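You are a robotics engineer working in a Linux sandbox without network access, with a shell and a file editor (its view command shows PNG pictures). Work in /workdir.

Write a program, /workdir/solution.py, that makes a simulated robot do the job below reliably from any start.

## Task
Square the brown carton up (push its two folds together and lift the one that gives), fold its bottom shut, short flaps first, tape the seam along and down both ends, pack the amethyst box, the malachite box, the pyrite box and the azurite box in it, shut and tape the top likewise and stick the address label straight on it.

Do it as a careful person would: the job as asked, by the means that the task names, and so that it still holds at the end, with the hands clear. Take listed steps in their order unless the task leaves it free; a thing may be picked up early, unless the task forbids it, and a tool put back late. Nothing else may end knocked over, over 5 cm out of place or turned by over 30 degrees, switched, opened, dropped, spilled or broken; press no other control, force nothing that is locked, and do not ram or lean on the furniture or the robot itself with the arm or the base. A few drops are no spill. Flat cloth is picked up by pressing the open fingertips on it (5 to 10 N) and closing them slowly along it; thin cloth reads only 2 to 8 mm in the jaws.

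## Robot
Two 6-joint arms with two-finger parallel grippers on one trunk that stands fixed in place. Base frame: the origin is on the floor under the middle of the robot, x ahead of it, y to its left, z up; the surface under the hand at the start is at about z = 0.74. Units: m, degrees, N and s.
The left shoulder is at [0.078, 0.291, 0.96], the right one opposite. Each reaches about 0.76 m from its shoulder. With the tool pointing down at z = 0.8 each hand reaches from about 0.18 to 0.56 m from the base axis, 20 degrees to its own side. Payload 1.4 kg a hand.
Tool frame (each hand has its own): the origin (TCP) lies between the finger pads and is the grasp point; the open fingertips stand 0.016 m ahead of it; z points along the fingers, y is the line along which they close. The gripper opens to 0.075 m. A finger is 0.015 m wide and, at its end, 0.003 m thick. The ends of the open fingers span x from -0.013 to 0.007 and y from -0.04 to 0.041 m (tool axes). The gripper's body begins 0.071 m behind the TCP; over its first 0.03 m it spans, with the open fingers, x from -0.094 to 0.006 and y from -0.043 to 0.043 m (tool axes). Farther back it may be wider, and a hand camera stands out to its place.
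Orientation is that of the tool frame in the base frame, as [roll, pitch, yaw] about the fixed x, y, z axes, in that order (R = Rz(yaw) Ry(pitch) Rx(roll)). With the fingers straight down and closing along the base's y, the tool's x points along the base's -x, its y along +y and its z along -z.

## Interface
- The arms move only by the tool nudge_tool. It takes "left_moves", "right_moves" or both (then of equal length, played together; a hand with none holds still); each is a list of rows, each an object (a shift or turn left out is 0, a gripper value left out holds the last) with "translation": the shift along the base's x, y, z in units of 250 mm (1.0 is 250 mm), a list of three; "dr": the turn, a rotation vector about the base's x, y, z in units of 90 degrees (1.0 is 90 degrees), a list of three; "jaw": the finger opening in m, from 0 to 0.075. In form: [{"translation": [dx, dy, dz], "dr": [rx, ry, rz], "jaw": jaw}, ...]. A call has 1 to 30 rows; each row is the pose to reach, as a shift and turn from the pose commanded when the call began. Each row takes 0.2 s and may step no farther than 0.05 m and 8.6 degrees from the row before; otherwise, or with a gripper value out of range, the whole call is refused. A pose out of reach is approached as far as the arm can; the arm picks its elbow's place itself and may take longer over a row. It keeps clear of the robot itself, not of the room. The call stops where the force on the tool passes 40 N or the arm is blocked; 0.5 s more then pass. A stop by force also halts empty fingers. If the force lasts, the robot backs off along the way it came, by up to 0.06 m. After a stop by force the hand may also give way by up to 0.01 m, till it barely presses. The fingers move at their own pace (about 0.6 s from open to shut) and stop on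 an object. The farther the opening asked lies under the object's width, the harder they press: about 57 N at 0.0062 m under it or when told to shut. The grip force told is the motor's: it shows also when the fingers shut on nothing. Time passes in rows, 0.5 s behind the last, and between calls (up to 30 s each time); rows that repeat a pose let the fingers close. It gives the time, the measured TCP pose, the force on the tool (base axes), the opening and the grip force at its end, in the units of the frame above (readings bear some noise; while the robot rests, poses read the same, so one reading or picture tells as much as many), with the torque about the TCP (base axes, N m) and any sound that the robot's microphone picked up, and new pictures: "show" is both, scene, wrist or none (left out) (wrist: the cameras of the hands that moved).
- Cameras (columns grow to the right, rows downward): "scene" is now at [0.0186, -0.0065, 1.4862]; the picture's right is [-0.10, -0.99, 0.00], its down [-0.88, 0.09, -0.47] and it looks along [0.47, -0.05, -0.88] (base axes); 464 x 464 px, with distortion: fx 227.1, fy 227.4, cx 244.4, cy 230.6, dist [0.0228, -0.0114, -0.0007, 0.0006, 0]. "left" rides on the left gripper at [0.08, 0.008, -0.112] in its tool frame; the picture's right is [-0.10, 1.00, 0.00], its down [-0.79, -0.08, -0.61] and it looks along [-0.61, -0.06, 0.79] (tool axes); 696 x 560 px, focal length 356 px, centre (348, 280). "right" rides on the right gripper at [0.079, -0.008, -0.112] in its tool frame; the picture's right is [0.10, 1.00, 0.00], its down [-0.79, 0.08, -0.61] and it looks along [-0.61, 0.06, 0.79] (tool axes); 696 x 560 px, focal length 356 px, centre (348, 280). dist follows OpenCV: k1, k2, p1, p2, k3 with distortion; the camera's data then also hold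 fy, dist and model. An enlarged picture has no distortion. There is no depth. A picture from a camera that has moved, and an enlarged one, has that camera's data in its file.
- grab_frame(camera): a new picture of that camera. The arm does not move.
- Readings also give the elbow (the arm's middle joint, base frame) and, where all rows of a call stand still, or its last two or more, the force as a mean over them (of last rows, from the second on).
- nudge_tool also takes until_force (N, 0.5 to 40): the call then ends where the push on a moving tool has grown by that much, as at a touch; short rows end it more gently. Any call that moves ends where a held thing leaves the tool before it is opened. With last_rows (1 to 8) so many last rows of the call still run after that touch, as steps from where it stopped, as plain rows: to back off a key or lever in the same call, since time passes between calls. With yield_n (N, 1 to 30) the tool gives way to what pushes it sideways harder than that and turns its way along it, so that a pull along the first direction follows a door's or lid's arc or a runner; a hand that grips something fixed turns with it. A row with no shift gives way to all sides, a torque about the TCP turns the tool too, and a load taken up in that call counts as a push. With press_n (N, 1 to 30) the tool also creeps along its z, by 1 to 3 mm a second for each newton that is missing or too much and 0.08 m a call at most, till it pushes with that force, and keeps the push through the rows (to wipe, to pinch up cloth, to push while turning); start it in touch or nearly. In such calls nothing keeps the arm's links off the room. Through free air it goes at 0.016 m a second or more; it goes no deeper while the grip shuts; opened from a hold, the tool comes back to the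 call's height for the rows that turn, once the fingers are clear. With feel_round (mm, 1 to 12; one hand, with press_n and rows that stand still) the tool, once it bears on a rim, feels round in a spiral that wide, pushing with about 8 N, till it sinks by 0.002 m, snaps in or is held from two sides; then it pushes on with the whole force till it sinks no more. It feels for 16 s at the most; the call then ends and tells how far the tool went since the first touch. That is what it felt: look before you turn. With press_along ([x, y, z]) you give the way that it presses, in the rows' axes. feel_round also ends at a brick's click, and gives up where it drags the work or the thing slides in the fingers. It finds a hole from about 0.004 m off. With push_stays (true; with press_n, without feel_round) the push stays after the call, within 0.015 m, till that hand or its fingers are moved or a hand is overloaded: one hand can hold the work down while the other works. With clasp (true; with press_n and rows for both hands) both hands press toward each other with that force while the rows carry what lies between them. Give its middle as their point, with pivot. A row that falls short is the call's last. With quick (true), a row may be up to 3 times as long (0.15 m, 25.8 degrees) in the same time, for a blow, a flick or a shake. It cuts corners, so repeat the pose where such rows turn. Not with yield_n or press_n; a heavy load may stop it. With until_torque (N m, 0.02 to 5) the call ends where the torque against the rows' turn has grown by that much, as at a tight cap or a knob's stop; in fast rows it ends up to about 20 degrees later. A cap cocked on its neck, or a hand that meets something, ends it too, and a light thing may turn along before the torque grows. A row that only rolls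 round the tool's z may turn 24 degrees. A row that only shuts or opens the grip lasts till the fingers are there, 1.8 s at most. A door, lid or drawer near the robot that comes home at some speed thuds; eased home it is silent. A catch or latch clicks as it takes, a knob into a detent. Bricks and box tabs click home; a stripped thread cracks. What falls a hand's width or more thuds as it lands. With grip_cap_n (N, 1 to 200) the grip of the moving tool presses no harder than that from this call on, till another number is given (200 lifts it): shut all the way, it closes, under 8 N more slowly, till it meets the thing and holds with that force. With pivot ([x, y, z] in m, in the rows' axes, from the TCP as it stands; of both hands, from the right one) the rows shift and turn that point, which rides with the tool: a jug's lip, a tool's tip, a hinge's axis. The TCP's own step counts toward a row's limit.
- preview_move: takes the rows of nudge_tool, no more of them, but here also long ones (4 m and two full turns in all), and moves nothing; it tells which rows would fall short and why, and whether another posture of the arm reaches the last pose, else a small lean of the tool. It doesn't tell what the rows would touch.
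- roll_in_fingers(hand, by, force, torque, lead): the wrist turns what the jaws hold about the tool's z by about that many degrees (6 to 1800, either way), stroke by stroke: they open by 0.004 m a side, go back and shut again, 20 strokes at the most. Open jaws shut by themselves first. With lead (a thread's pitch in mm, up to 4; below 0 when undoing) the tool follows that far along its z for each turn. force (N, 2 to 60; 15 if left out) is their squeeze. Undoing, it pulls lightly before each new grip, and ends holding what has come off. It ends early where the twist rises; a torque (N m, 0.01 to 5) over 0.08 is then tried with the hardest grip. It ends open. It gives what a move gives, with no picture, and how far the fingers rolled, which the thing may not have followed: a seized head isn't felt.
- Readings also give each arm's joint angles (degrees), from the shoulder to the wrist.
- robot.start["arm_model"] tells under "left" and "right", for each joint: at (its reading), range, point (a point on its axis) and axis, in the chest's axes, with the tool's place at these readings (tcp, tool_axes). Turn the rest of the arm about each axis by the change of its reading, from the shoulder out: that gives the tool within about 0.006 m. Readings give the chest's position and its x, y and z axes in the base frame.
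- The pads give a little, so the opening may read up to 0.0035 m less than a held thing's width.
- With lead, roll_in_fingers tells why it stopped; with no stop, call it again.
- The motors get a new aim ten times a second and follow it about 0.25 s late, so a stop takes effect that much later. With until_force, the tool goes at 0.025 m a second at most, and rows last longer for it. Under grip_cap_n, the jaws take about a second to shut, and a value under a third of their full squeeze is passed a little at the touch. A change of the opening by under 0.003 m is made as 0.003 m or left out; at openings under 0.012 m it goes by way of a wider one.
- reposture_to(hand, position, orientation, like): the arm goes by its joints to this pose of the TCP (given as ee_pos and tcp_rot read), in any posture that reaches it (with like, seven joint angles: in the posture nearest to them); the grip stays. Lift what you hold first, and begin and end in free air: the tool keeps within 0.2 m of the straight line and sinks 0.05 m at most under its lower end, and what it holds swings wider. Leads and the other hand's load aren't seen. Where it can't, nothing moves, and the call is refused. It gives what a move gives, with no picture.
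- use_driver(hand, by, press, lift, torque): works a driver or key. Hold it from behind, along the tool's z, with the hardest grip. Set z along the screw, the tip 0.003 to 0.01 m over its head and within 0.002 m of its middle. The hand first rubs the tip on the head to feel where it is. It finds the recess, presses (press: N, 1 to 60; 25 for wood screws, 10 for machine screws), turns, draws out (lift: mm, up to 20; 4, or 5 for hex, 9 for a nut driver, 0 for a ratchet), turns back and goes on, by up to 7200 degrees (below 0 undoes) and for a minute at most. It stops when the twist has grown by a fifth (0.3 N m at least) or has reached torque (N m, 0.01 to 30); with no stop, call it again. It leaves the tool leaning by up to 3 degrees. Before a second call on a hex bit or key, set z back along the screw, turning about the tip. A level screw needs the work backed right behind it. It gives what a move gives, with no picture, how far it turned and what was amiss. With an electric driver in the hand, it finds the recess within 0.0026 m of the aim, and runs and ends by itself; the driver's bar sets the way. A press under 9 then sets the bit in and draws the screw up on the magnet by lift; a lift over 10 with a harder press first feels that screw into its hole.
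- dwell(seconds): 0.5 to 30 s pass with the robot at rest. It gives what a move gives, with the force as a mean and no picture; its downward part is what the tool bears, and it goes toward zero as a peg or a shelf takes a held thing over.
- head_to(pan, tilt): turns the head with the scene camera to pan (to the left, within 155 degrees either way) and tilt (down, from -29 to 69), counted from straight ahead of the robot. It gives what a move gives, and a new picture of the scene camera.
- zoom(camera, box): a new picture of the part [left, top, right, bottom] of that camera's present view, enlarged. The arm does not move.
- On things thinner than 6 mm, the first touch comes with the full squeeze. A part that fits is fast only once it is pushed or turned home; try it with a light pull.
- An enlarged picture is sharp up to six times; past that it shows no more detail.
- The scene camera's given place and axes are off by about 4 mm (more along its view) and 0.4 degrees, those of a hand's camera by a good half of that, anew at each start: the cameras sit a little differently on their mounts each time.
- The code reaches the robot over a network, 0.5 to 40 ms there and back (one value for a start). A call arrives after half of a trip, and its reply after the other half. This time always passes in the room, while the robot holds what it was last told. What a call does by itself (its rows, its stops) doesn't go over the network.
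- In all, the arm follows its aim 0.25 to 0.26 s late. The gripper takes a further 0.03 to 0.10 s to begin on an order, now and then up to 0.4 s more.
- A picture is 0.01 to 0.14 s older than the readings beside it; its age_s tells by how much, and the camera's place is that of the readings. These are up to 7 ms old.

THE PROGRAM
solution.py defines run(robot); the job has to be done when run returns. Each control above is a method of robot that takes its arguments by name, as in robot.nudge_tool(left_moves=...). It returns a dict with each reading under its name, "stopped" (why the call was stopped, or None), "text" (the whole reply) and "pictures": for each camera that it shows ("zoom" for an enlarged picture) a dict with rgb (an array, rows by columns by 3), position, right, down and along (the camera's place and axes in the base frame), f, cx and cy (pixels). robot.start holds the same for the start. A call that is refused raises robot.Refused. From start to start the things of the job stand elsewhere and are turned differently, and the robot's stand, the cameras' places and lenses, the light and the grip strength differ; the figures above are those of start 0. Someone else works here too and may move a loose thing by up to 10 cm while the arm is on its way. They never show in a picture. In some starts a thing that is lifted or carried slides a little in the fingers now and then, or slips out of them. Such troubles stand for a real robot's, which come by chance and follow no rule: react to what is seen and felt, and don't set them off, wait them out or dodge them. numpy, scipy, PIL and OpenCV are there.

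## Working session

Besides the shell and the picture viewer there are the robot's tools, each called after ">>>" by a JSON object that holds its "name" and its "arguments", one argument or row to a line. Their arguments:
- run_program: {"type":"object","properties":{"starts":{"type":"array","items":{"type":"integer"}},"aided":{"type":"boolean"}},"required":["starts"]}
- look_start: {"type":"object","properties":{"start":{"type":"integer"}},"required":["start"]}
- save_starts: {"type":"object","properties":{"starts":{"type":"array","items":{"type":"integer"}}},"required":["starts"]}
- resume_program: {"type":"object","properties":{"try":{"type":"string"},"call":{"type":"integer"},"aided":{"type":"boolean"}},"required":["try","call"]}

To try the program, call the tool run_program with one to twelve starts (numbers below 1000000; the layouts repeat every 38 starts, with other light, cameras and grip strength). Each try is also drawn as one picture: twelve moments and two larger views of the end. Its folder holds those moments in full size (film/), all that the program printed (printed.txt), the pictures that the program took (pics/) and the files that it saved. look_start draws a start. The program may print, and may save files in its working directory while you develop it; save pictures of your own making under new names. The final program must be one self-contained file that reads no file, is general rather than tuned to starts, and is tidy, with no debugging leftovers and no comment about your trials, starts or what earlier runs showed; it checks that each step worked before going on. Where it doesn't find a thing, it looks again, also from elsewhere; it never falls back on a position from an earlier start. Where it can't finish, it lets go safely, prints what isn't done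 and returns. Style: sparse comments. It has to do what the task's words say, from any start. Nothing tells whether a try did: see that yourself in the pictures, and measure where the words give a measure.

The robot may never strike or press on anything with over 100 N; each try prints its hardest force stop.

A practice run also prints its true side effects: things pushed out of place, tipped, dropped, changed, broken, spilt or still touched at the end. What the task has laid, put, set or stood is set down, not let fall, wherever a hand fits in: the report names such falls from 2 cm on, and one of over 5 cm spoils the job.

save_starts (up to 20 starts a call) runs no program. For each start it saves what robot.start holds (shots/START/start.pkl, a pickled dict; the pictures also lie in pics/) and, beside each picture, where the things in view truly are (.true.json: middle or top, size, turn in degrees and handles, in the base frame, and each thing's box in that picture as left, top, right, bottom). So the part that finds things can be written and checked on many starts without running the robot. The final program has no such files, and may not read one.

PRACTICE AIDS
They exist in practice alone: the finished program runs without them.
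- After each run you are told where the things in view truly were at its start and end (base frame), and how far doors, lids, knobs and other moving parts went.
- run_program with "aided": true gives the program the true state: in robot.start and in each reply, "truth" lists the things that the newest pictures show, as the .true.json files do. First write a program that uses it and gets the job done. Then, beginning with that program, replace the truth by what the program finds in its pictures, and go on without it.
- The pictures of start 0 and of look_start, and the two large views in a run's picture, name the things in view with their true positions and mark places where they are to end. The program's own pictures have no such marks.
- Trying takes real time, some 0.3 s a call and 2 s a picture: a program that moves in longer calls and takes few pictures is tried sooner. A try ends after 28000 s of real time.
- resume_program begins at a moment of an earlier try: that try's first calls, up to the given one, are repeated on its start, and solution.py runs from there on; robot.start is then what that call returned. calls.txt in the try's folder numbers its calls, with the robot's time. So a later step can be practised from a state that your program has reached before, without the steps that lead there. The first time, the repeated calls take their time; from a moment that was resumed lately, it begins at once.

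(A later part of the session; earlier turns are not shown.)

```bash
cd /workdir && cat src/b_bot.py src/c_things.py
```

```text
# ------------------------------------------------------------------ motion

HANDS = ('left', 'right')
TIP = vec(-0.003, 0, 0.014)
PARK = vec(-60, -15, 125, 62, 90, -30)
TABLE_TOP = block((0.6, 0, TABLE - 0.05), (1.0, 2.0, 0.1), 0)


class Trouble(Exception):
    pass


def blend(a, b, t):
    return a[0] + (b[0] - a[0]) * t, from_rotvec(rotvec(b[1] @ a[1].T) * t) @ a[1]


def raised(pose, height):
    return (pose[0] + UP * height, *pose[1:])


def joint_path(hand, a, b, count):
    qa, qb = joints(hand, a[0], a[1])[0], joints(hand, b[0], b[1])[0]
    return [links(hand, qa + (qb - qa) * (i + 1) / count)[4:] for i in range(count)]


class Bot:
    """Absolute moves on top of nudge_tool.

    A pose is (position, axes, opening or None) as the arm reads it; a goal is a pose for each hand that moves.
    Places are given as the head's camera sees them; offset leads from those to each arm's readings.
    """

    def __init__(self, robot):
        self.robot = robot
        self.now = dict(robot.start)
        self.aim = {h: self.read(h) for h in HANDS}
        self.offset = {h: np.zeros(3) for h in HANDS}
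        self.load = {h: () for h in HANDS}

    def note(self, reply):
        self.now.update(reply)
        return reply

    def read(self, hand):
        R = Rotation.from_euler('xyz', self.now[hand + '_tcp_rot'], degrees=True).as_matrix()
        return vec(*self.now[hand + '_ee_pos']), R

    def width(self, hand):
        return self.now[hand + '_width']

    def point(self, hand, at=TIP):
        p, R = self.read(hand)
        return p + R @ at - self.offset[hand]

    def pose(self, hand, P, R, jaw=None, at=TIP, force=None, torque=None):
        """The aim that puts the tool's point `at` on P, pushing with this force."""
        p = P + self.offset[hand] - R @ at
        return (p, R, jaw) if force is None else (*loaded(hand, p, R, force, torque), jaw)

    def shifted(self, hand, by, jaw=None):
        return self.aim[hand][0] + by, self.aim[hand][1], jaw

    def balls(self, hand, pose):
        opening = pose[2] if len(pose) > 2 and pose[2] is not None else self.width(hand)
        return arm_balls(hand, pose[0] - self.offset[hand], pose[1], opening, self.load[hand])

    def sweep(self, *goals):
        """The balls of the arms at all these goals."""
        balls = [self.balls(h, pose) for goal in goals for h, pose in goal.items()]
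        return np.vstack([middles for middles, _ in balls]), np.concatenate([radii for _, radii in balls])

    def play(self, paths, **options):
        """Runs equally long lists of poses, one row for each."""
        moves = {}
        for h, path in paths.items():
            p0, R0 = self.aim[h]
            moves[h + '_moves'] = [
                {'translation': ((p - p0) / 0.25).tolist(), 'dr': (rotvec(R @ R0.T) / (np.pi / 2)).tolist(),
                 **({} if jaw is None else {'jaw': float(jaw)})} for p, R, jaw in path[:30]]
        try:
            reply = self.note(self.robot.nudge_tool(**moves, **options))
        except self.robot.Refused as refusal:
            raise Trouble(f'a move was refused: {refusal}')
        why = reply['stopped']
        done = int(re.search(r'row (\d+)|$', why)[1] or 1) if why else 30
        self.aim.update({h: path[:done][-1][:2] for h, path in paths.items()})
        if why:
            goal, self.aim = {h: (*self.aim[h], None) for h in HANDS}, {h: self.read(h) for h in HANDS}
            # Card that springs from the fingers ends a call as a dropped load does.
            if 'left the tool' not in why or any(self.load[h] and h + ' hand' in why for h in HANDS):
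                raise Trouble(f'a move ended early: {why}')
            self.go({**goal, **{h: path[:done][-1] for h, path in paths.items()}})
        elif any('out of reach' in key for key in reply):
            raise Trouble('a move fell short')
        if done < len(next(iter(paths.values()))):
            self.play({h: path[done:] for h, path in paths.items()}, **options)

    def go(self, *goals, step=0.025, turn=6.0, hold=0, **options):
        """Straight lines through the goals."""
        paths = {h: [] for goal in goals for h in goal}
        last = {h: (*self.aim[h], None) for h in paths}
        for goal in goals:
            goal = {**last, **goal}
            n = max(max(np.linalg.norm(g[0] - last[h][0]) / step, angle_of(g[1] @ last[h][1].T) / turn) for h, g in goal.items())
            n = max(1, int(np.ceil(n - 1e-6)))
            for h, g in goal.items():
                paths[h] += [(*blend(last[h], g, (i + 1) / n), g[2]) for i in range(n)]
            last = goal
        self.play({h: path + path[-1:] * hold for h, path in paths.items()}, **options)

    def grip(self, hand, opening, rows=4, **options):
        self.play({hand: [(*self.aim[hand], opening)] * rows}, **options)
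        return self.width(hand)

    def wait(self, seconds):
        self.note(self.robot.dwell(seconds=seconds))

    def settle(self, *hands):
        """In free air: takes up what the hands rest off their aims."""
        goal = {h: (*self.aim[h], None) for h in hands if np.linalg.norm(self.read(h)[0] - self.aim[h][0]) > 0.0025
                or angle_of(self.read(h)[1] @ self.aim[h][1].T) > 1.5}
        for h in goal:
            self.aim[h] = self.read(h)
        if goal:
            self.go(goal)

    def route(self, hand, goal, blocks):
        """Waypoints to a pose that keep the arm clear of the blocks."""
        start = (*self.aim[hand], None)
        wide = max(self.width(hand), goal[2] or 0)

        def clear(pose):
            return min(gap(*self.balls(hand, (pose[0], pose[1], wide)), blocks), 0.021 + room(hand, pose) / 1000)

        def lifted(pose, height):
            shoulder = vec(0.06, 0.3 * SIDE[hand], pose[0][2])
            for inward in (0, 0.03, 0.06, 0.1):
                higher = (pose[0] + UP * height + unit(shoulder - pose[0]) * inward, pose[1], None)
                if room(hand, higher) > 3:
                    return [higher]
            return []

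        need, best = min(0.025, clear(start), clear(goal)) - 0.003, None
        for a, b in ((0, 0), (0.05, 0), (0, 0.05), (0.05, 0.05), (0.1, 0.05), (0.05, 0.1), (0.1, 0.1), (0.16, 0.16), (0.22, 0.22)):
            way = (lifted(start, a) if a else []) + (lifted(goal, b) if b else []) + [goal]
            least = min(clear(p) for u, v in zip([start] + way, way) for p in joint_path(hand, u, v, 10))
            if least >= need:
                return way
            if best is None or least > best[0]:
                best = least, way
        return best[1]

    def travel(self, goal, blocks, pace=0.04):
        """Goes to a goal by the joints, which never leaves the arms' reach."""
        paths = {}
        for h, pose in goal.items():
            last, paths[h] = self.aim[h], []
            for way in self.route(h, pose, blocks + [TABLE_TOP]):
                for count in range(1, 100):
                    leg = joint_path(h, last, way, count)
                    if all(np.linalg.norm(u[0] - v[0]) < pace and angle_of(u[1] @ v[1].T) < pace * 205
                           for u, v in zip([last] + leg, leg)):
                        break
                paths[h] += [(*p, way[2]) for p in leg]
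                last = way
        count = max(map(len, paths.values()))
        self.play({h: path + path[-1:] * (count - len(path)) for h, path in paths.items()})


# ------------------------------------------------------------------ things

LENGTH, WIDTH, WALL, FLAP, CARD = 0.213, 0.143, 0.096, 0.07, 0.004
BOX = vec(0.062, 0.046, 0.034)
LABEL, LABEL_Z = vec(0.114, 0.076, 0.001), 0.815
GUN_Z = 0.769
ROLL, ROLLER, HANDLE = vec(0.037, 0.0075, 0), vec(0.142, -0.051, 0), vec(-0.093, -0.017, 0)
ROLLER_RADIUS = 0.0115
NEAR, RIGHT, FAR, LEFT = range(4)
UNFOLDED, TUCKED, AJAR, SHUT = (0, 0, 0, 0), (0, 98, 0, 98), (45, 98, 45, 98), (90, 90, 90, 90)


@dataclass(frozen=True, eq=False)
class Thing:
    """Something that lies on the table; parts() are cuboids about its middle, x along its yaw."""
    centre: np.ndarray
    yaw: float

    @property
    def ahead(self):
        return heading(self.yaw)

    @property
    def right(self):
        return heading(self.yaw - 90)

    def place(self, local):
        return self.centre + np.asarray(local) @ rot(UP, self.yaw).T

    def blocks(self):
        return [(self.place(c), half, rot(UP, self.yaw) @ R) for c, half, R in self.bulk()]

    def bulk(self):
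        return self.parts()

    def marks(self):
        return []

    def differs(self, other, shift, turn):
        return apart(self.centre, other.centre) > shift or abs(wrap(self.yaw - other.yaw)) > turn


def rectangle(x, y, z):
    corners = [vec(x, y, z), vec(-x, y, z), vec(-x, -y, z), vec(x, -y, z)]
    return list(zip(corners, corners[1:] + corners[:1]))


def circle(centre, radius):
    points = [centre + heading(a) * radius for a in range(0, 361, 15)]
    return list(zip(points, points[1:]))


class Box(Thing):
    def parts(self):
        return [block(UP * (TABLE + BOX[2] / 2), BOX, 0)]

    def marks(self):
        return rectangle(0.026, 0.0145, TABLE + BOX[2])


class Label(Thing):
    """The label on its feeder; it overhangs at its back end."""

    def parts(self):
        return [block(UP * LABEL_Z, LABEL, 0)]

    def bulk(self):
        return self.parts() + [block((0.026, 0, TABLE + 0.0375), (0.118, 0.12, 0.075), 0)]


class Gun(Thing):
    def parts(self):
        return [block(HANDLE + UP * GUN_Z, (0.12, 0.022, 0.026), 0)]

    def marks(self):
        return circle(ROLL + UP * 0.794, 0.055) + circle(ROLL + UP * 0.795, 0.036)

    def bulk(self):
        roll = [block(ROLL + UP * GUN_Z, (0.112, 0.047, 0.058), a) for a in (0, 45, 90, 135)]
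        return self.parts() + roll + [block((0.125, -0.025, GUN_Z), (0.08, 0.08, 0.058), 0)]


@dataclass(frozen=True, eq=False)
class Carton(Thing):
    """Flat or lying, its open ends point along its yaw; standing, its long walls face that way.

    turned: its bottom is the far or lower end. skew: how far it is out of square. flaps: the angles of the upper ones.
    """
    stance: str = 'flat'
    turned: bool = False
    skew: float = 0.0
    flaps: tuple = UNFOLDED

    @property
    def hinge(self):
        return {'bottom up': 0.907, 'upright': 0.839}[self.stance]

    @property
    def middle(self):
        return level(self.centre, TABLE + (CARD + WIDTH * cos(self.skew)) / 2 if self.stance == 'lying' else self.hinge - 0.0485)

    def at(self, right=0.0, ahead=0.0, up=0.0):
        """A point counted from the middle between the hinges of the upper long flaps."""
        return self.place((ahead, -right, self.hinge + up))

    def parts(self):
        if self.stance == 'flat':
            return [block(UP * (TABLE + 0.0055), (WALL + 2 * FLAP, 0.353, 0.011), 0)]
        axis, across = (EX, -UP) if self.stance == 'lying' else (UP, EX)
        across = (across * cos(self.skew) + EY * sin(self.skew)) * WIDTH / 2
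        corners = [UP * self.middle[2] + across * a + EY * b * LENGTH / 2 for a, b in ((-1, 1), (-1, -1), (1, -1), (1, 1))]
        return tube(corners, axis, self.flaps, SHUT if self.stance == 'upright' else UNFOLDED)

    def marks(self):
        if self.stance != 'flat':
            return []
        y, z = -0.035 if self.turned else 0.035, TABLE + 0.011
        return [(vec(x * 0.05, y + d, z), vec(x * 0.114, y + d, z)) for x in (1, -1) for d in (0.003, -0.003)]

    def bulk(self):
        corners = np.array([c + R @ (half * s) for c, half, R in self.parts() for s in CORNERS])
        low, high = corners.min(axis=0), corners.max(axis=0)
        return [block((low + high) / 2, high - low, 0)]


CORNERS = np.array(list(itertools.product((1.0, -1.0), repeat=3)))


def tube(corners, axis, upper, lower):
    """The four walls between these corners, each followed by its two flaps at the given angles."""
    parts = []
    for k in range(4):
        p, q = corners[k], corners[(k + 1) % 4]
        along, middle, half = unit(q - p), (p + q) / 2, np.linalg.norm(q - p) / 2
        inward = np.cross(axis, along)
        inward = inward * np.sign(inward @ (np.mean(corners, axis=0) - middle))
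        reach = 0.0485 if k % 2 == 0 else 0.0445
        parts.append((middle, vec(half, CARD / 2, WALL / 2), np.column_stack([along, inward, axis])))
        for out, angle in ((axis, upper[k]), (-axis, lower[k])):
            way = out * cos(angle) + inward * sin(angle)
            parts.append((middle + out * reach + way * FLAP / 2, vec(half - 0.003, CARD / 2, FLAP / 2),
                          np.column_stack([along, np.cross(way, along), way])))
    return parts
```

```bash
cd /workdir && cat src/d_eye.py src/e_job.py
```

```text
# ------------------------------------------------------------------ vision

SAG = 0.012


class Picture:
    """An undistorted picture; shade holds balls (middles, radii) that may hide things in it."""

    def __init__(self, data, shade=None):
        self.eye = vec(*data['position'])
        self.axes = np.array([data['right'], data['down'], data['along']], float)
        self.f, self.cx, self.cy = data['f'], data['cx'], data['cy']
        self.rgb = data['rgb'].astype(np.float32)
        self.shade = shade
        self.slopes = {}
        log = np.log(cv2.GaussianBlur(self.rgb, (0, 0), 0.8) + 4)
        red, yellow, light = log[..., 0] - log[..., 1], log[..., 1] - log[..., 2], log[..., 1]
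        wood = (red > 0.04) & (red < 0.4) & (yellow > 0.17) & (yellow < 0.62) & (light > 3.8)
        wood = wood if wood.mean() > 0.02 else light > 0
        # Wood and card set the white balance: grey things come out at 0, 0.
        self.red = red - np.median(red[wood]) + 0.19
        self.yellow = yellow - np.median(yellow[wood]) + 0.35
        self.light = light - np.median(light[wood])

    def pixel(self, P):
        d = (np.asarray(P) - self.eye) @ self.axes.T
        z = np.maximum(d[..., 2], 1e-3)
        return np.stack([self.cx + self.f * d[..., 0] / z, self.cy + self.f * d[..., 1] / z], axis=-1)

    def point(self, pixels, z):
        pixels = np.asarray(pixels, float)
        u, v = (pixels[..., 0] - self.cx) / self.f, (pixels[..., 1] - self.cy) / self.f
        ray = np.stack([u, v, np.ones_like(u)], axis=-1) @ self.axes
        return self.eye + ray * ((z - self.eye[2]) / np.minimum(ray[..., 2], -1e-3))[..., None]

    def scale(self, P):
        return self.f / max((np.asarray(P) - self.eye) @ self.axes[2], 0.05)

    def sample(self, image, P):
        uv = self.pixel(P).astype(np.float32)
        flat = uv.reshape(-1, uv.shape[-2], 2)
        out = np.concatenate([cv2.remap(image, flat[i:i + 30000], None, cv2.INTER_LINEAR) for i in range(0, len(flat), 30000)])
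        return out.reshape(uv.shape[:-1] + image.shape[2:])

    def shows(self, P, parts=()):
        """Which points are inside the picture and hidden neither by the arms nor by these cuboids."""
        uv = self.pixel(P)
        seen = (uv > 3).all(axis=1) & (uv < np.array(self.rgb.shape[1::-1]) - 4).all(axis=1)
        sight = self.eye - P
        if self.shade is not None:
            middles, radii = self.shade
            d = middles[None] - P[:, None]
            t = np.clip(np.einsum('nmk,nk->nm', d, sight) / (sight ** 2).sum(axis=1)[:, None], 0, 1)
            seen &= (np.linalg.norm(d - t[..., None] * sight[:, None], axis=2) > radii).all(axis=1)
        for centre, half, R in parts:
            start, way, half = (P - centre) @ R, sight @ R + 1e-12, np.maximum(half - 0.0004, 1e-5)
            t0, t1 = (-half - start) / way, (half - start) / way
            seen &= np.maximum(np.minimum(t0, t1).max(axis=1), 0) >= np.maximum(t0, t1).min(axis=1)
        return seen

    def edges(self, blur):
        """The colour structure tensor, scaled so that a step of any width reads as its height."""
        blur = round(max(blur, 0.7) * 2) / 2
        if blur not in self.slopes:
            tones = np.dstack([self.light, 0.8 * self.yellow, 2.5 * (self.red - 0.45 * self.yellow)]).astype(np.float32)
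            tones = cv2.GaussianBlur(tones, (0, 0), blur) * np.float32(2.5 * np.hypot(blur, 1.1))
            gy, gx = np.gradient(tones, axis=(0, 1))
            self.slopes[blur] = np.dstack([(gx * gx).sum(axis=2), (gx * gy).sum(axis=2), (gy * gy).sum(axis=2)])
        return self.slopes[blur]

    def mask(self, colour):
        r, y, light = self.red, self.yellow, self.light
        return {'amethyst': lambda: (y < -0.16) & (r > 0.06),
                'azurite': lambda: (y < -0.2) & (r < -0.08) & (r < -0.25 * y - 0.16),
                'malachite': lambda: (r < -0.18) & (y > 0.06),
                'pyrite': lambda: (y > 0.52) & (r < 0.3 * y),
                'red': lambda: (r > 0.5) & (y < 0.4 * r),
                'white': lambda: (np.hypot(r, y) < 0.15) & (light > -0.15)}[colour]()


def blobs(mask, least):
    contours = cv2.findContours(mask.astype(np.uint8), cv2.RETR_EXTERNAL, cv2.CHAIN_APPROX_NONE)[0]
    return [c[:, 0] for c in contours if len(c) >= least]


def footprint(pic, outline, z):
    """Middle, yaw, length and width of the least rectangle round an outline that lies at this height."""
    (x, y), (a, b), yaw = cv2.minAreaRect(pic.point(outline, z)[:, :2].astype(np.float32) * 1000)
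    return vec(x, y, 0) / 1000, wrap(yaw + 90 * (b > a), 180), max(a, b) / 1000, min(a, b) / 1000


def cuboid_edges(centre, half, R):
    corners = centre + (CORNERS * half) @ R.T
    return [(corners[i], corners[j]) for i, j in itertools.combinations(range(8), 2)
            if np.abs(CORNERS[i] - CORNERS[j]).sum() == 2 and np.linalg.norm(corners[i] - corners[j]) > 0.006]


def dots(lines, pitch):
    """Points along the lines, and the direction at each."""
    points, ways = [], []
    for p, q in lines:
        n = max(1, round(np.linalg.norm(q - p) / pitch))
        points.append(p + np.outer((np.arange(n) + 0.5) / n, q - p))
        ways.append(np.tile(unit(q - p), (n, 1)))
    return np.vstack(points), np.vstack(ways)


def outline(pic, thing, pitch, chosen=slice(None)):
    """Dots on those edges of a thing that the picture can show, in the thing's own axes."""
    parts = thing.parts()
    points, ways = dots([e for part in parts[chosen] for e in cuboid_edges(*part)] + thing.marks(), pitch)
    seen = pic.shows(thing.place(points), [(thing.place(c), half, rot(UP, thing.yaw) @ R) for c, half, R in parts])
    return points[seen], ways[seen]


def evidence(pic, P, ways, blur, shifts):
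    """For each shift, how well (0 to 1) the picture has edges along the ways at the points."""
    along = pic.pixel(P + ways * 0.002) - pic.pixel(P)
    tx, ty = (along / np.linalg.norm(along, axis=1, keepdims=True)).T
    J = pic.sample(pic.edges(blur * pic.scale(P.mean(axis=0))), P[None] + shifts[:, None])
    across = J[..., 0] * ty * ty - 2 * J[..., 1] * tx * ty + J[..., 2] * tx * tx
    step = np.sqrt(np.maximum(across - 2 * (J[..., 0] + J[..., 2] - across), 0))
    return (step / (step + 0.1)).mean(axis=1)


def fit(pic, thing, reach=0.012, swing=6.0, rise=0.0):
    """Shifts and turns a thing till its edges match the picture; gives it with its score."""
    size = max(np.linalg.norm(half[:2]) for _, half, _ in thing.bulk())
    score = 0.0
    for step in (size / 30, size / 80, size / 250):
        points, ways = outline(pic, thing, size / 12)
        if len(points) < 12:
            return thing, 0.0
        turn = np.degrees(step / size) * 1.3
        line, lift, yaws = (np.arange(-np.ceil(a / b), np.ceil(a / b) + 0.5) * b
                            for a, b in ((reach, step), (rise, step * 2), (swing, turn)))
        shifts = np.stack(np.meshgrid(line, line, lift), axis=-1).reshape(-1, 3)
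        scores = np.array([evidence(pic, thing.centre + points @ rot(UP, thing.yaw + a).T,
                                    ways @ rot(UP, thing.yaw + a).T, step * 0.7, shifts) for a in yaws])
        i, j = np.unravel_index(scores.argmax(), scores.shape)
        thing, score = replace(thing, centre=thing.centre + shifts[j], yaw=thing.yaw + yaws[i]), scores[i, j]
        reach, swing, rise = step * 1.2, turn * 1.2, rise and step * 2
    return thing, score


def best_fit(tries, least):
    thing, score = max(tries, key=lambda t: t[1], default=(None, 0))
    return thing if score >= least else None


def on_table(P):
    return 0.12 < P[0] < 0.8 and -0.8 < P[1] < 0.62


def find_table_edge(pic, behind):
    """How far ahead the table begins: the first change of tone all across, coming from `behind`."""
    xs, ys = np.arange(behind, 0.15, -0.003), np.linspace(-0.24, 0.3, 45)
    tones, steps = np.dstack([pic.light, pic.yellow, 2 * pic.red]).astype(np.float32), []
    for slope in (-0.02, 0, 0.02):
        tone = pic.sample(tones, np.stack(np.broadcast_arrays(xs[:, None] + ys * slope, ys, TABLE), axis=-1))
        change = [np.median(part, axis=1) for part in np.split(tone[4:] - tone[:-4], 3, axis=1)]
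        steps.append(np.linalg.norm(change, axis=2).min(axis=0))
    return next((x - 0.01 for x, step in zip(xs, np.max(steps, axis=0)) if step > 0.12), xs[-1])


def find_flat(pics):
    """The flat carton, by the two dark slots between its upper flaps."""
    tries = []
    for pic in pics:
        size = int(0.011 * pic.scale((0.4, -0.15, TABLE))) | 1
        dark = cv2.morphologyEx(pic.light, cv2.MORPH_BLACKHAT, np.ones((size, size), np.uint8))
        for slot in blobs((dark > 0.3) & (pic.yellow > 0.15), 30):
            middle, yaw, length, width = footprint(pic, slot, TABLE + 0.011)
            if 0.04 < length < 0.085 and width < 0.012 and on_table(middle):
                for end, turned in itertools.product((1, -1), (False, True)):
                    centre = middle - rot(UP, yaw) @ vec(0.082 * end, -0.035 if turned else 0.035, 0)
                    tries.append(fit(pic, Carton(centre, yaw, 'flat', turned), 0.012, 4))
    return best_fit(tries, 0.4)


def shows_box(pic, name, box, blocks=()):
    """Whether the lid has its colour there, as far as it can be seen."""
    lid = box.place(dots(rectangle(0.028, 0.019, TABLE + BOX[2]), 0.008)[0])
    seen = lid[pic.shows(lid, blocks)]
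    return len(seen) <= 8 or pic.sample(cv2.dilate(pic.mask(name).astype(np.float32), np.ones((7, 7))), seen).mean() > 0.6


def find_box(pics, name):
    tries = []
    for pic in pics:
        lid = cv2.morphologyEx(pic.mask(name).astype(np.uint8), cv2.MORPH_CLOSE, np.ones((5, 5), np.uint8))
        for blob in blobs(lid, 60):
            middle, yaw, length, width = footprint(pic, blob, TABLE + BOX[2] - 0.004)
            if 0.045 < length < 0.095 and 0.03 < width < 0.075 and on_table(middle):
                tries += [fit(pic, Box(middle, yaw + a), 0.009, 14) for a in ((0, 90) if length < width * 1.15 else (0,))]
    return best_fit(tries, 0.45)


def find_label(pics, z=LABEL_Z):
    tries = []
    for pic in pics:
        size = int(0.018 * pic.scale((0.55, 0.15, LABEL_Z))) | 1
        kernel = cv2.getStructuringElement(cv2.MORPH_ELLIPSE, (size, size))
        paper = np.zeros(pic.light.shape, np.uint8)
        cv2.fillPoly(paper, blobs(pic.mask('white'), 60), 1)
        for blob in blobs(cv2.morphologyEx(paper, cv2.MORPH_OPEN, kernel), 60):
            middle, yaw, length, width = footprint(pic, blob, z)
            if abs(length - LABEL[0]) < 0.02 and abs(width - LABEL[1]) < 0.03 and on_table(middle):
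                tries.append(fit(pic, Label(level(middle, z - LABEL_Z), yaw), 0.012, 6))
    return best_fit(tries, 0.5)


def find_gun(pics):
    """The tape gun, by its red hub and its red handle."""
    handle = dots(rectangle(0.05, 0.005, GUN_Z + 0.008), 0.01)[0] + HANDLE
    tries = []
    for pic in pics:
        red = cv2.morphologyEx(pic.mask('red').astype(np.float32), cv2.MORPH_OPEN, np.ones((7, 7), np.uint8))
        for blob in blobs(red, 60):
            hub, _, length, width = footprint(pic, blob, 0.795)
            if 0.055 < width and length < 0.09 and on_table(hub):
                guns = [Gun(hub - rot(UP, yaw) @ ROLL, yaw) for yaw in range(-180, 180, 2)]
                covers = [pic.sample(red, gun.place(handle)).mean() for gun in guns]
                if max(covers) > 0.7:
                    tries.append(fit(pic, guns[np.argmax(covers)], 0.006, 7))
    return best_fit(tries, 0.3)


def find_tip(pic, P, R):
    """The tip of the dark, closed fingers that are thought to end at P."""
    size = int(0.003 * pic.scale(P)) | 1
    grey = (pic.light < -0.1) & (np.abs(pic.yellow) < 0.19) & (np.abs(pic.red) < 0.12)
    dark = cv2.morphologyEx(grey.astype(np.uint8), cv2.MORPH_OPEN, np.ones((size, size), np.uint8))
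    way = unit(pic.pixel(P + R[:, 2] * 0.01) - pic.pixel(P))
    fingers = max(blobs(dark, 60), default=None,
                  key=lambda blob: cv2.pointPolygonTest(blob, tuple(pic.pixel(P - R[:, 2] * 0.06).astype(np.float32)), True))
    if fingers is None:
        return None
    fingers = fingers[np.linalg.norm(fingers - pic.pixel(P), axis=1) < 0.04 * pic.scale(P)]
    end = fingers[fingers @ way > np.max(fingers @ way, initial=-1e9) - 0.003 * pic.scale(P)]
    seen = pic.point(end.mean(axis=0), P[2] - SAG) if len(end) else None
    return seen if seen is not None and apart(seen, P) < 0.03 else None


def find_roller(pic, P):
    """The black end of the gun's roller, which is thought to be at P."""
    size = int(0.004 * pic.scale(P)) | 1
    black = (pic.light < -0.8) & (np.abs(pic.yellow) < 0.22) & (np.abs(pic.red) < 0.2)
    black = cv2.morphologyEx(black.astype(np.uint8), cv2.MORPH_OPEN, np.ones((size, size), np.uint8))
    spots = [pic.point(cv2.minEnclosingCircle(blob)[0], P[2]) for blob in blobs(black, 12)
             if cv2.minEnclosingCircle(blob)[1] < 0.018 * pic.scale(P)]
    seen = min(spots, key=lambda spot: apart(spot, P), default=None)
    return seen if seen is not None and apart(seen, P) < 0.06 else None


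def roughness(pic, grain):
    """High (up to 1) on the corrugated edges of card."""
    fine = np.abs(pic.light - cv2.GaussianBlur(pic.light, (0, 0), grain))
    return cv2.GaussianBlur(fine / (fine + 0.15), (0, 0), 0.8 * grain)


def flap_stands(pic, carton, k):
    """Whether the corrugated edge of an upper flap shows where it would if that stood up."""
    rough, scores = roughness(pic, 2), []
    for angle in range(-12, 22 if k in (NEAR, FAR) else 40, 2):
        middle, half, R = replace(carton, flaps=(angle,) * 4).parts()[3 * k + 1]
        rim = carton.place(middle + R[:, 2] * half[2] + np.outer(np.linspace(-0.9, 0.9, 21), R[:, 0] * half[0]))
        scores.append(np.median(pic.sample(rough, rim)))
    print('   rim', k, round(float(max(scores)), 2))
    return max(scores) > 0.38


def lies_inside(pic, carton, name):
    """Whether the box's colour shows over the floor of the open carton."""
    grid = np.stack(np.meshgrid(np.arange(-0.068, 0.069, 0.003), np.arange(-0.1, 0.101, 0.003), TABLE + 0.042), axis=-1)
    floor = replace(carton, centre=level(carton.centre)).place(grid.reshape(-1, 3))
    return pic.sample(pic.mask(name).astype(np.float32), floor[pic.shows(floor)]).sum() > 12


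def held_label_yaw(pic, P, yaw):
    """The yaw of the label that is held at P and should point this way, by the edge in the fingers."""
    paper = cv2.morphologyEx(pic.mask('white').astype(np.uint8), cv2.MORPH_OPEN, np.ones((3, 3), np.uint8))
    for blob in sorted(blobs(paper, 100), key=cv2.contourArea, reverse=True):
        x, y, _ = ((pic.point(blob, P[2] - SAG) - P) @ rot(UP, yaw)).T
        a, b = np.argmax(y - 2 * x), np.argmax(-y - 2 * x)
        if abs(y[a] - y[b] - LABEL[1]) < 0.015 and abs(x[a] + x[b] + 0.03) < 0.06 and abs(y[a] + y[b]) < 0.09:
            return yaw + np.degrees(np.arctan2(x[b] - x[a], y[a] - y[b]))
    return None


def fit_rim(pic, carton):
    """Shifts and turns the open carton till the corrugated edges of its flaps match a close picture."""
    rough = roughness(pic, 3)
    points = dots(rectangle(WIDTH / 2, LENGTH / 2, carton.hinge + FLAP - 0.002), 0.008)[0]
    points = points[pic.shows(carton.place(points))]
    if len(points) < 25:
        return carton, 0.0
    for step, count in ((0.003, 7), (0.001, 3)):
        line, yaws = np.arange(-count, count + 1) * step, carton.yaw + np.arange(-4, 5) * step * 600
        shifts = np.stack(np.meshgrid(line, line, np.arange(-3, 4) * step * 1.5), axis=-1).reshape(-1, 3)
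        scores = np.array([pic.sample(rough, carton.centre + points @ rot(UP, a).T + shifts[:, None]).mean(axis=1) for a in yaws])
        i, j = np.unravel_index(scores.argmax(), scores.shape)
        carton = replace(carton, centre=carton.centre + shifts[j], yaw=yaws[i])
    return carton, scores[i, j]


def seam_is_taped(pic, carton, places):
    """Whether the seam is more orange than the card beside it at all these places."""
    def tone(right, lines):
        return np.median(pic.sample(pic.red + pic.yellow, np.array([carton.at(right, ahead, 0.002) for ahead in lines])))
    print('   seam', *[round(float(tone(right, np.linspace(-0.012, 0.012, 8)) - tone(right, (-0.05, -0.04, 0.04, 0.05))), 2) for right in places])
    return all(tone(right, np.linspace(-0.012, 0.012, 8)) > tone(right, (-0.05, -0.04, 0.04, 0.05)) + 0.12 for right in places)


def wall_is_taped(pic, carton):
    """Whether the tape runs well down the right end wall, from where the picture shows its upper edge."""
    depths, lines = np.arange(-0.03, 0.1, 0.002), np.arange(-0.06, 0.061, 0.004)
    wall = np.array([[carton.at(LENGTH / 2 + 0.002, ahead, -depth) for ahead in lines] for depth in depths])
    tone, light = pic.sample(pic.red + pic.yellow, wall), pic.sample(pic.light, wall)
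    middle = max(range(9, 22), key=lambda i: tone[15:45, i - 5:i + 6].sum())
    beside = [middle - 9, middle - 8, middle + 8, middle + 9]
    edge = 2 + np.abs(light[3:29, beside] - light[1:27, beside]).sum(axis=1).argmax()
    taped = np.median(tone[:, middle - 3:middle + 4], axis=1) > np.median(tone[edge + 4:edge + 25, beside]) + 0.15
    print('   wall', round(lines[middle], 3), round(depths[edge], 3), ''.join('#' if t else '.' for t in taped[edge:]))
    run = max(re.finditer('1+|$', ''.join(map(str, taped.astype(int)))), key=lambda found: len(found[0]))
    return run.start() <= edge + 9 and run.end() > max(edge, run.start()) + 20


def fit_carton(pic, guess, wide):
    ranges = ((0.004, 3), (0.025, 12), (0.11, 45))[:2 + wide]
    carton, score = max((fit(pic, guess, reach, swing) for reach, swing in ranges), key=lambda t: t[1])
    if guess.stance != 'upright' and guess.flaps[NEAR] < 30:
        for skews, reach, swing in ((np.arange(-24, 25, 8), 0.008, 8), (np.arange(-3, 4, 3), 0.003, 2)):
            carton, score = max((fit(pic, replace(carton, skew=carton.skew + a), reach, swing) for a in skews), key=lambda t: t[1])
    return replace(carton, yaw=wrap(carton.yaw, 180)), score


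# --------------------------------------------------------------------- job

BOXES = ('amethyst', 'malachite', 'pyrite', 'azurite')
HEAD = (-10, 58)


class Job:
    """What is known of the things, and the ways to look at them."""

    def __init__(self, robot):
        self.robot, self.bot = robot, Bot(robot)
        self.camera = self.carton = self.label = self.gun = self.gun_home = self.gun_grip = self.spot = None
        self.boxes, self.packed, self.held_box = {}, [], None
        self.others, self.label_state, self.label_side, self.label_flip = [], 'on its feeder', 0, 1
        self.table_from = 0.0
        self.attempt = 0

    def blocks(self, *but):
        things = [self.carton, self.label, self.gun, *self.boxes.values()]
        return [k for thing in things if thing is not None and thing not in but for k in thing.blocks()]

    def travel(self, goal, *but, pace=0.04):
        self.bot.travel(goal, self.blocks(*but), pace)

    def park(self, *hands):
        self.travel({h: (*links(h, PARK)[4:], None) for h in hands or HANDS})

    def turn_head(self, pan, tilt):
        self.camera = Picture(self.bot.note(self.robot.head_to(pan=pan, tilt=tilt))['pictures']['scene'])

    def shade(self):
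        middles, radii = [], []
        for h in HANDS:
            pose = self.bot.read(h)
            shoulder, elbow = links(h, joints(h, *pose)[0])[:2]
            hand = self.bot.balls(h, pose)
            middles += [hand[0], np.linspace(shoulder, elbow, 7), np.linspace(elbow, hand[0][-7], 4)]
            radii += [hand[1] + 0.005, np.full(7, 0.062), np.linspace(0.075, 0.045, 4)]
        return np.vstack(middles), np.concatenate(radii)

    def look(self, P, span):
        """An enlarged picture by the head's camera of so many metres round a point."""
        half = int(np.clip(self.camera.scale(P) * span / 2, 39, 230))
        u, v = (int(np.clip(c, half, 464 - half)) for c in self.camera.pixel(P))
        reply = self.bot.note(self.robot.zoom(camera='scene', box=[u - half, v - half, u + half, v + half]))
        return Picture(reply['pictures']['zoom'], self.shade())

    def look_from(self, hand):
        data = dict(self.bot.note(self.robot.grab_frame(camera=hand))['pictures'][hand])
        data['position'] = vec(*data['position']) - self.bot.offset[hand]
        fingers = np.vstack([hand_balls(self.bot.width(hand))[7:], *self.bot.load[hand]])
        p, R = self.bot.read(hand)
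        return Picture(data, (p - self.bot.offset[hand] + fingers[:, :3] @ R.T, fingers[:, 3]))

    def search(self, finders):
        """Runs each finder on views of the table till it has its thing; then from other poses of the head."""
        found = {}
        for head in (HEAD, (15, 52), (-35, 52)):
            if head != HEAD:
                self.turn_head(*head)
            views = ((0.46, 0.22), (0.45, -0.15), (0.47, -0.5)) if head == HEAD else ((0.3, 0.35), (0.6, 0.2), (0.6, -0.3), (0.3, -0.3))
            pics = [self.look((x, y, TABLE), 0.6) for x, y in views]
            for name, finder in finders.items():
                found[name] = found.get(name) or finder(pics)
            if all(found.values()):
                break
        if head != HEAD:
            self.turn_head(*HEAD)
        missing = [name for name, thing in found.items() if thing is None]
        if missing:
            raise Trouble('not found: ' + ', '.join(missing))
        return found

    def find(self, name, finder, last, span):
        """Looks for a thing where it was, then with the arms out of the way, then all over the table."""
        thing = finder([self.look(level(last.centre, 0.77), span)])
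        if thing is None:
            self.park()
            thing = finder([self.look(level(last.centre, 0.77), span + 0.2)]) or self.search({name: finder})[name]
        return thing

    def see_carton(self, *others, **state):
        """Finds the carton as it should be, or else as one of the other guesses; gives the picture."""
        guess = replace(self.carton, **state)
        pic = self.look(level(guess.centre, 0.85), 0.42)
        carton, score = fit_carton(pic, guess, False)
        if score < (0.5 if others else 0.4):
            wide = self.look(level(guess.centre, 0.85), 0.56)
            other, better = max((fit_carton(wide, each, True) for each in (guess, *others)), key=lambda t: t[1])
            if better > score + 0.03 * (other.stance == carton.stance and not carton.differs(other, 0.01, 5)):
                pic, carton, score = wide, other, better
        if score < 0.33:
            raise Trouble('the carton is not as expected')
        self.carton, self.others = carton, []
        return pic

    def expect(self, carton, *others):
        self.carton, self.others = carton, [self.carton, *others]

    def recognise(self):
        """Finds the carton after a step that may have gone otherwise."""
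        if self.carton.flaps[NEAR] > 0 and self.carton.stance != 'lying':
            self.others += [replace(self.carton, flaps=flaps) for flaps in (AJAR, SHUT) if flaps != self.carton.flaps]
        self.see_carton(*self.others)

    def boxes_stay(self):
        """Whether the boxes on the table still lie where they did, as far as they can be seen."""
        if not self.boxes:
            return True
        pic = self.look(level(np.mean([box.centre for box in self.boxes.values()], axis=0), 0.77), 0.6)
        return all(shows_box(pic, name, box, self.carton.blocks() + self.label.blocks()) for name, box in self.boxes.items())

    def look_round(self):
        """With the arms out of the way, finds all that lies on the table."""
        self.park()
        if self.carton is not None and self.carton.stance == 'upright' and self.carton.flaps == UNFOLDED:
            pic = self.see_carton()
            self.packed += [name for name in BOXES if name not in self.packed and lies_inside(pic, self.carton, name)]
        finders = {name: lambda pics, name=name: find_box(pics, name) for name in BOXES if name not in self.packed}
        found = self.search({**finders, 'tape gun': find_gun, **({'label': find_label} if self.label_state == 'on its feeder' else {})})
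        self.boxes = {name: found[name] for name in finders}
        self.gun, self.label = found['tape gun'], found.get('label', self.label)
        if self.carton is None:
            self.carton = self.search({'carton': find_flat})['carton']
        if self.carton.stance == 'flat':
            self.carton = self.find('carton', find_flat, self.carton, 0.6)

    def hover(self, goal, height):
        """Brings the hands over a goal that depends on the carton, and looks till both agree."""
        for _ in range(3):
            before = self.carton
            self.travel({h: raised(pose, height) for h, pose in goal().items()})
            self.bot.settle(*goal())
            self.see_carton()
            if not before.differs(self.carton, 0.02, 10):
                return
        raise Trouble('the carton does not stay put')


def survey(job):
    job.bot.travel({h: (*links(h, PARK)[4:], None) for h in HANDS}, [block((0.55, 0, TABLE), (0.7, 1.4, 0.2), 0)])
    job.turn_head(*HEAD)
    job.look_round()
    job.gun_home, job.label_side = job.gun, -1 if job.carton.turned else 1
    nearest = min(thing.centre[0] for thing in (job.carton, *job.boxes.values()))
    job.table_from = find_table_edge(job.look((0.28, 0.03, TABLE), 0.65), min(nearest - 0.01, 0.38))
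    job.spot = work_spot(job)


def calibrate(job):
    """Shows the fingertips to the head's camera, which tells how its view lies to each arm's readings."""
    bot, offsets = job.bot, {h: [] for h in HANDS}
    for x, y in ((0.0, 0.05), (0.03, 0.09), (-0.02, 0.07), (0.04, 0.04)):
        job.travel({h: bot.pose(h, job.spot + vec(x, y * s - 0.03, 0.815), down(0, 0, -35 * s), 0) for h, s in SIDE.items()})
        bot.settle(*HANDS)
        pic = job.look((bot.point('left') + bot.point('right')) / 2, 0.3)
        for h in HANDS:
            seen = find_tip(pic, bot.point(h), bot.read(h)[1])
            if seen is not None:
                offsets[h].append(level(bot.point(h) - seen))
        if all(len(found) >= 2 for found in offsets.values()):
            break
    if not all(offsets.values()):
        raise Trouble('the fingertips are not to be seen')
    bot.offset = {h: bot.offset[h] + np.median(found, axis=0) for h, found in offsets.items()}


def distance(P, thing):
    return gap(level(P, TABLE + 0.006)[None], 0, [(c, half + UP, R) for c, half, R in thing.blocks()])


def work_spot(job):
    """Where the carton can stand and turn, within reach of both arms and with few boxes in the way."""
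    def cost(P):
        return (sum(distance(P, box) < 0.15 for box in job.boxes.values()) + 5 * abs(P[0] - 0.37) + 2 * abs(P[1] + 0.07)
                + 100 * max(0, apart(P, (0.06, 0.3)) - 0.52) + 300 * max(0, job.table_from + 0.085 - P[0])
                + 300 * max(0, 0.16 - distance(P, job.label)) + 100 * max(0, 0.15 - distance(P, job.gun)))
    return min((vec(x, y, 0) for x in np.arange(0.34, 0.475, 0.01) for y in np.arange(-0.17, 0.005, 0.01)), key=cost)
```

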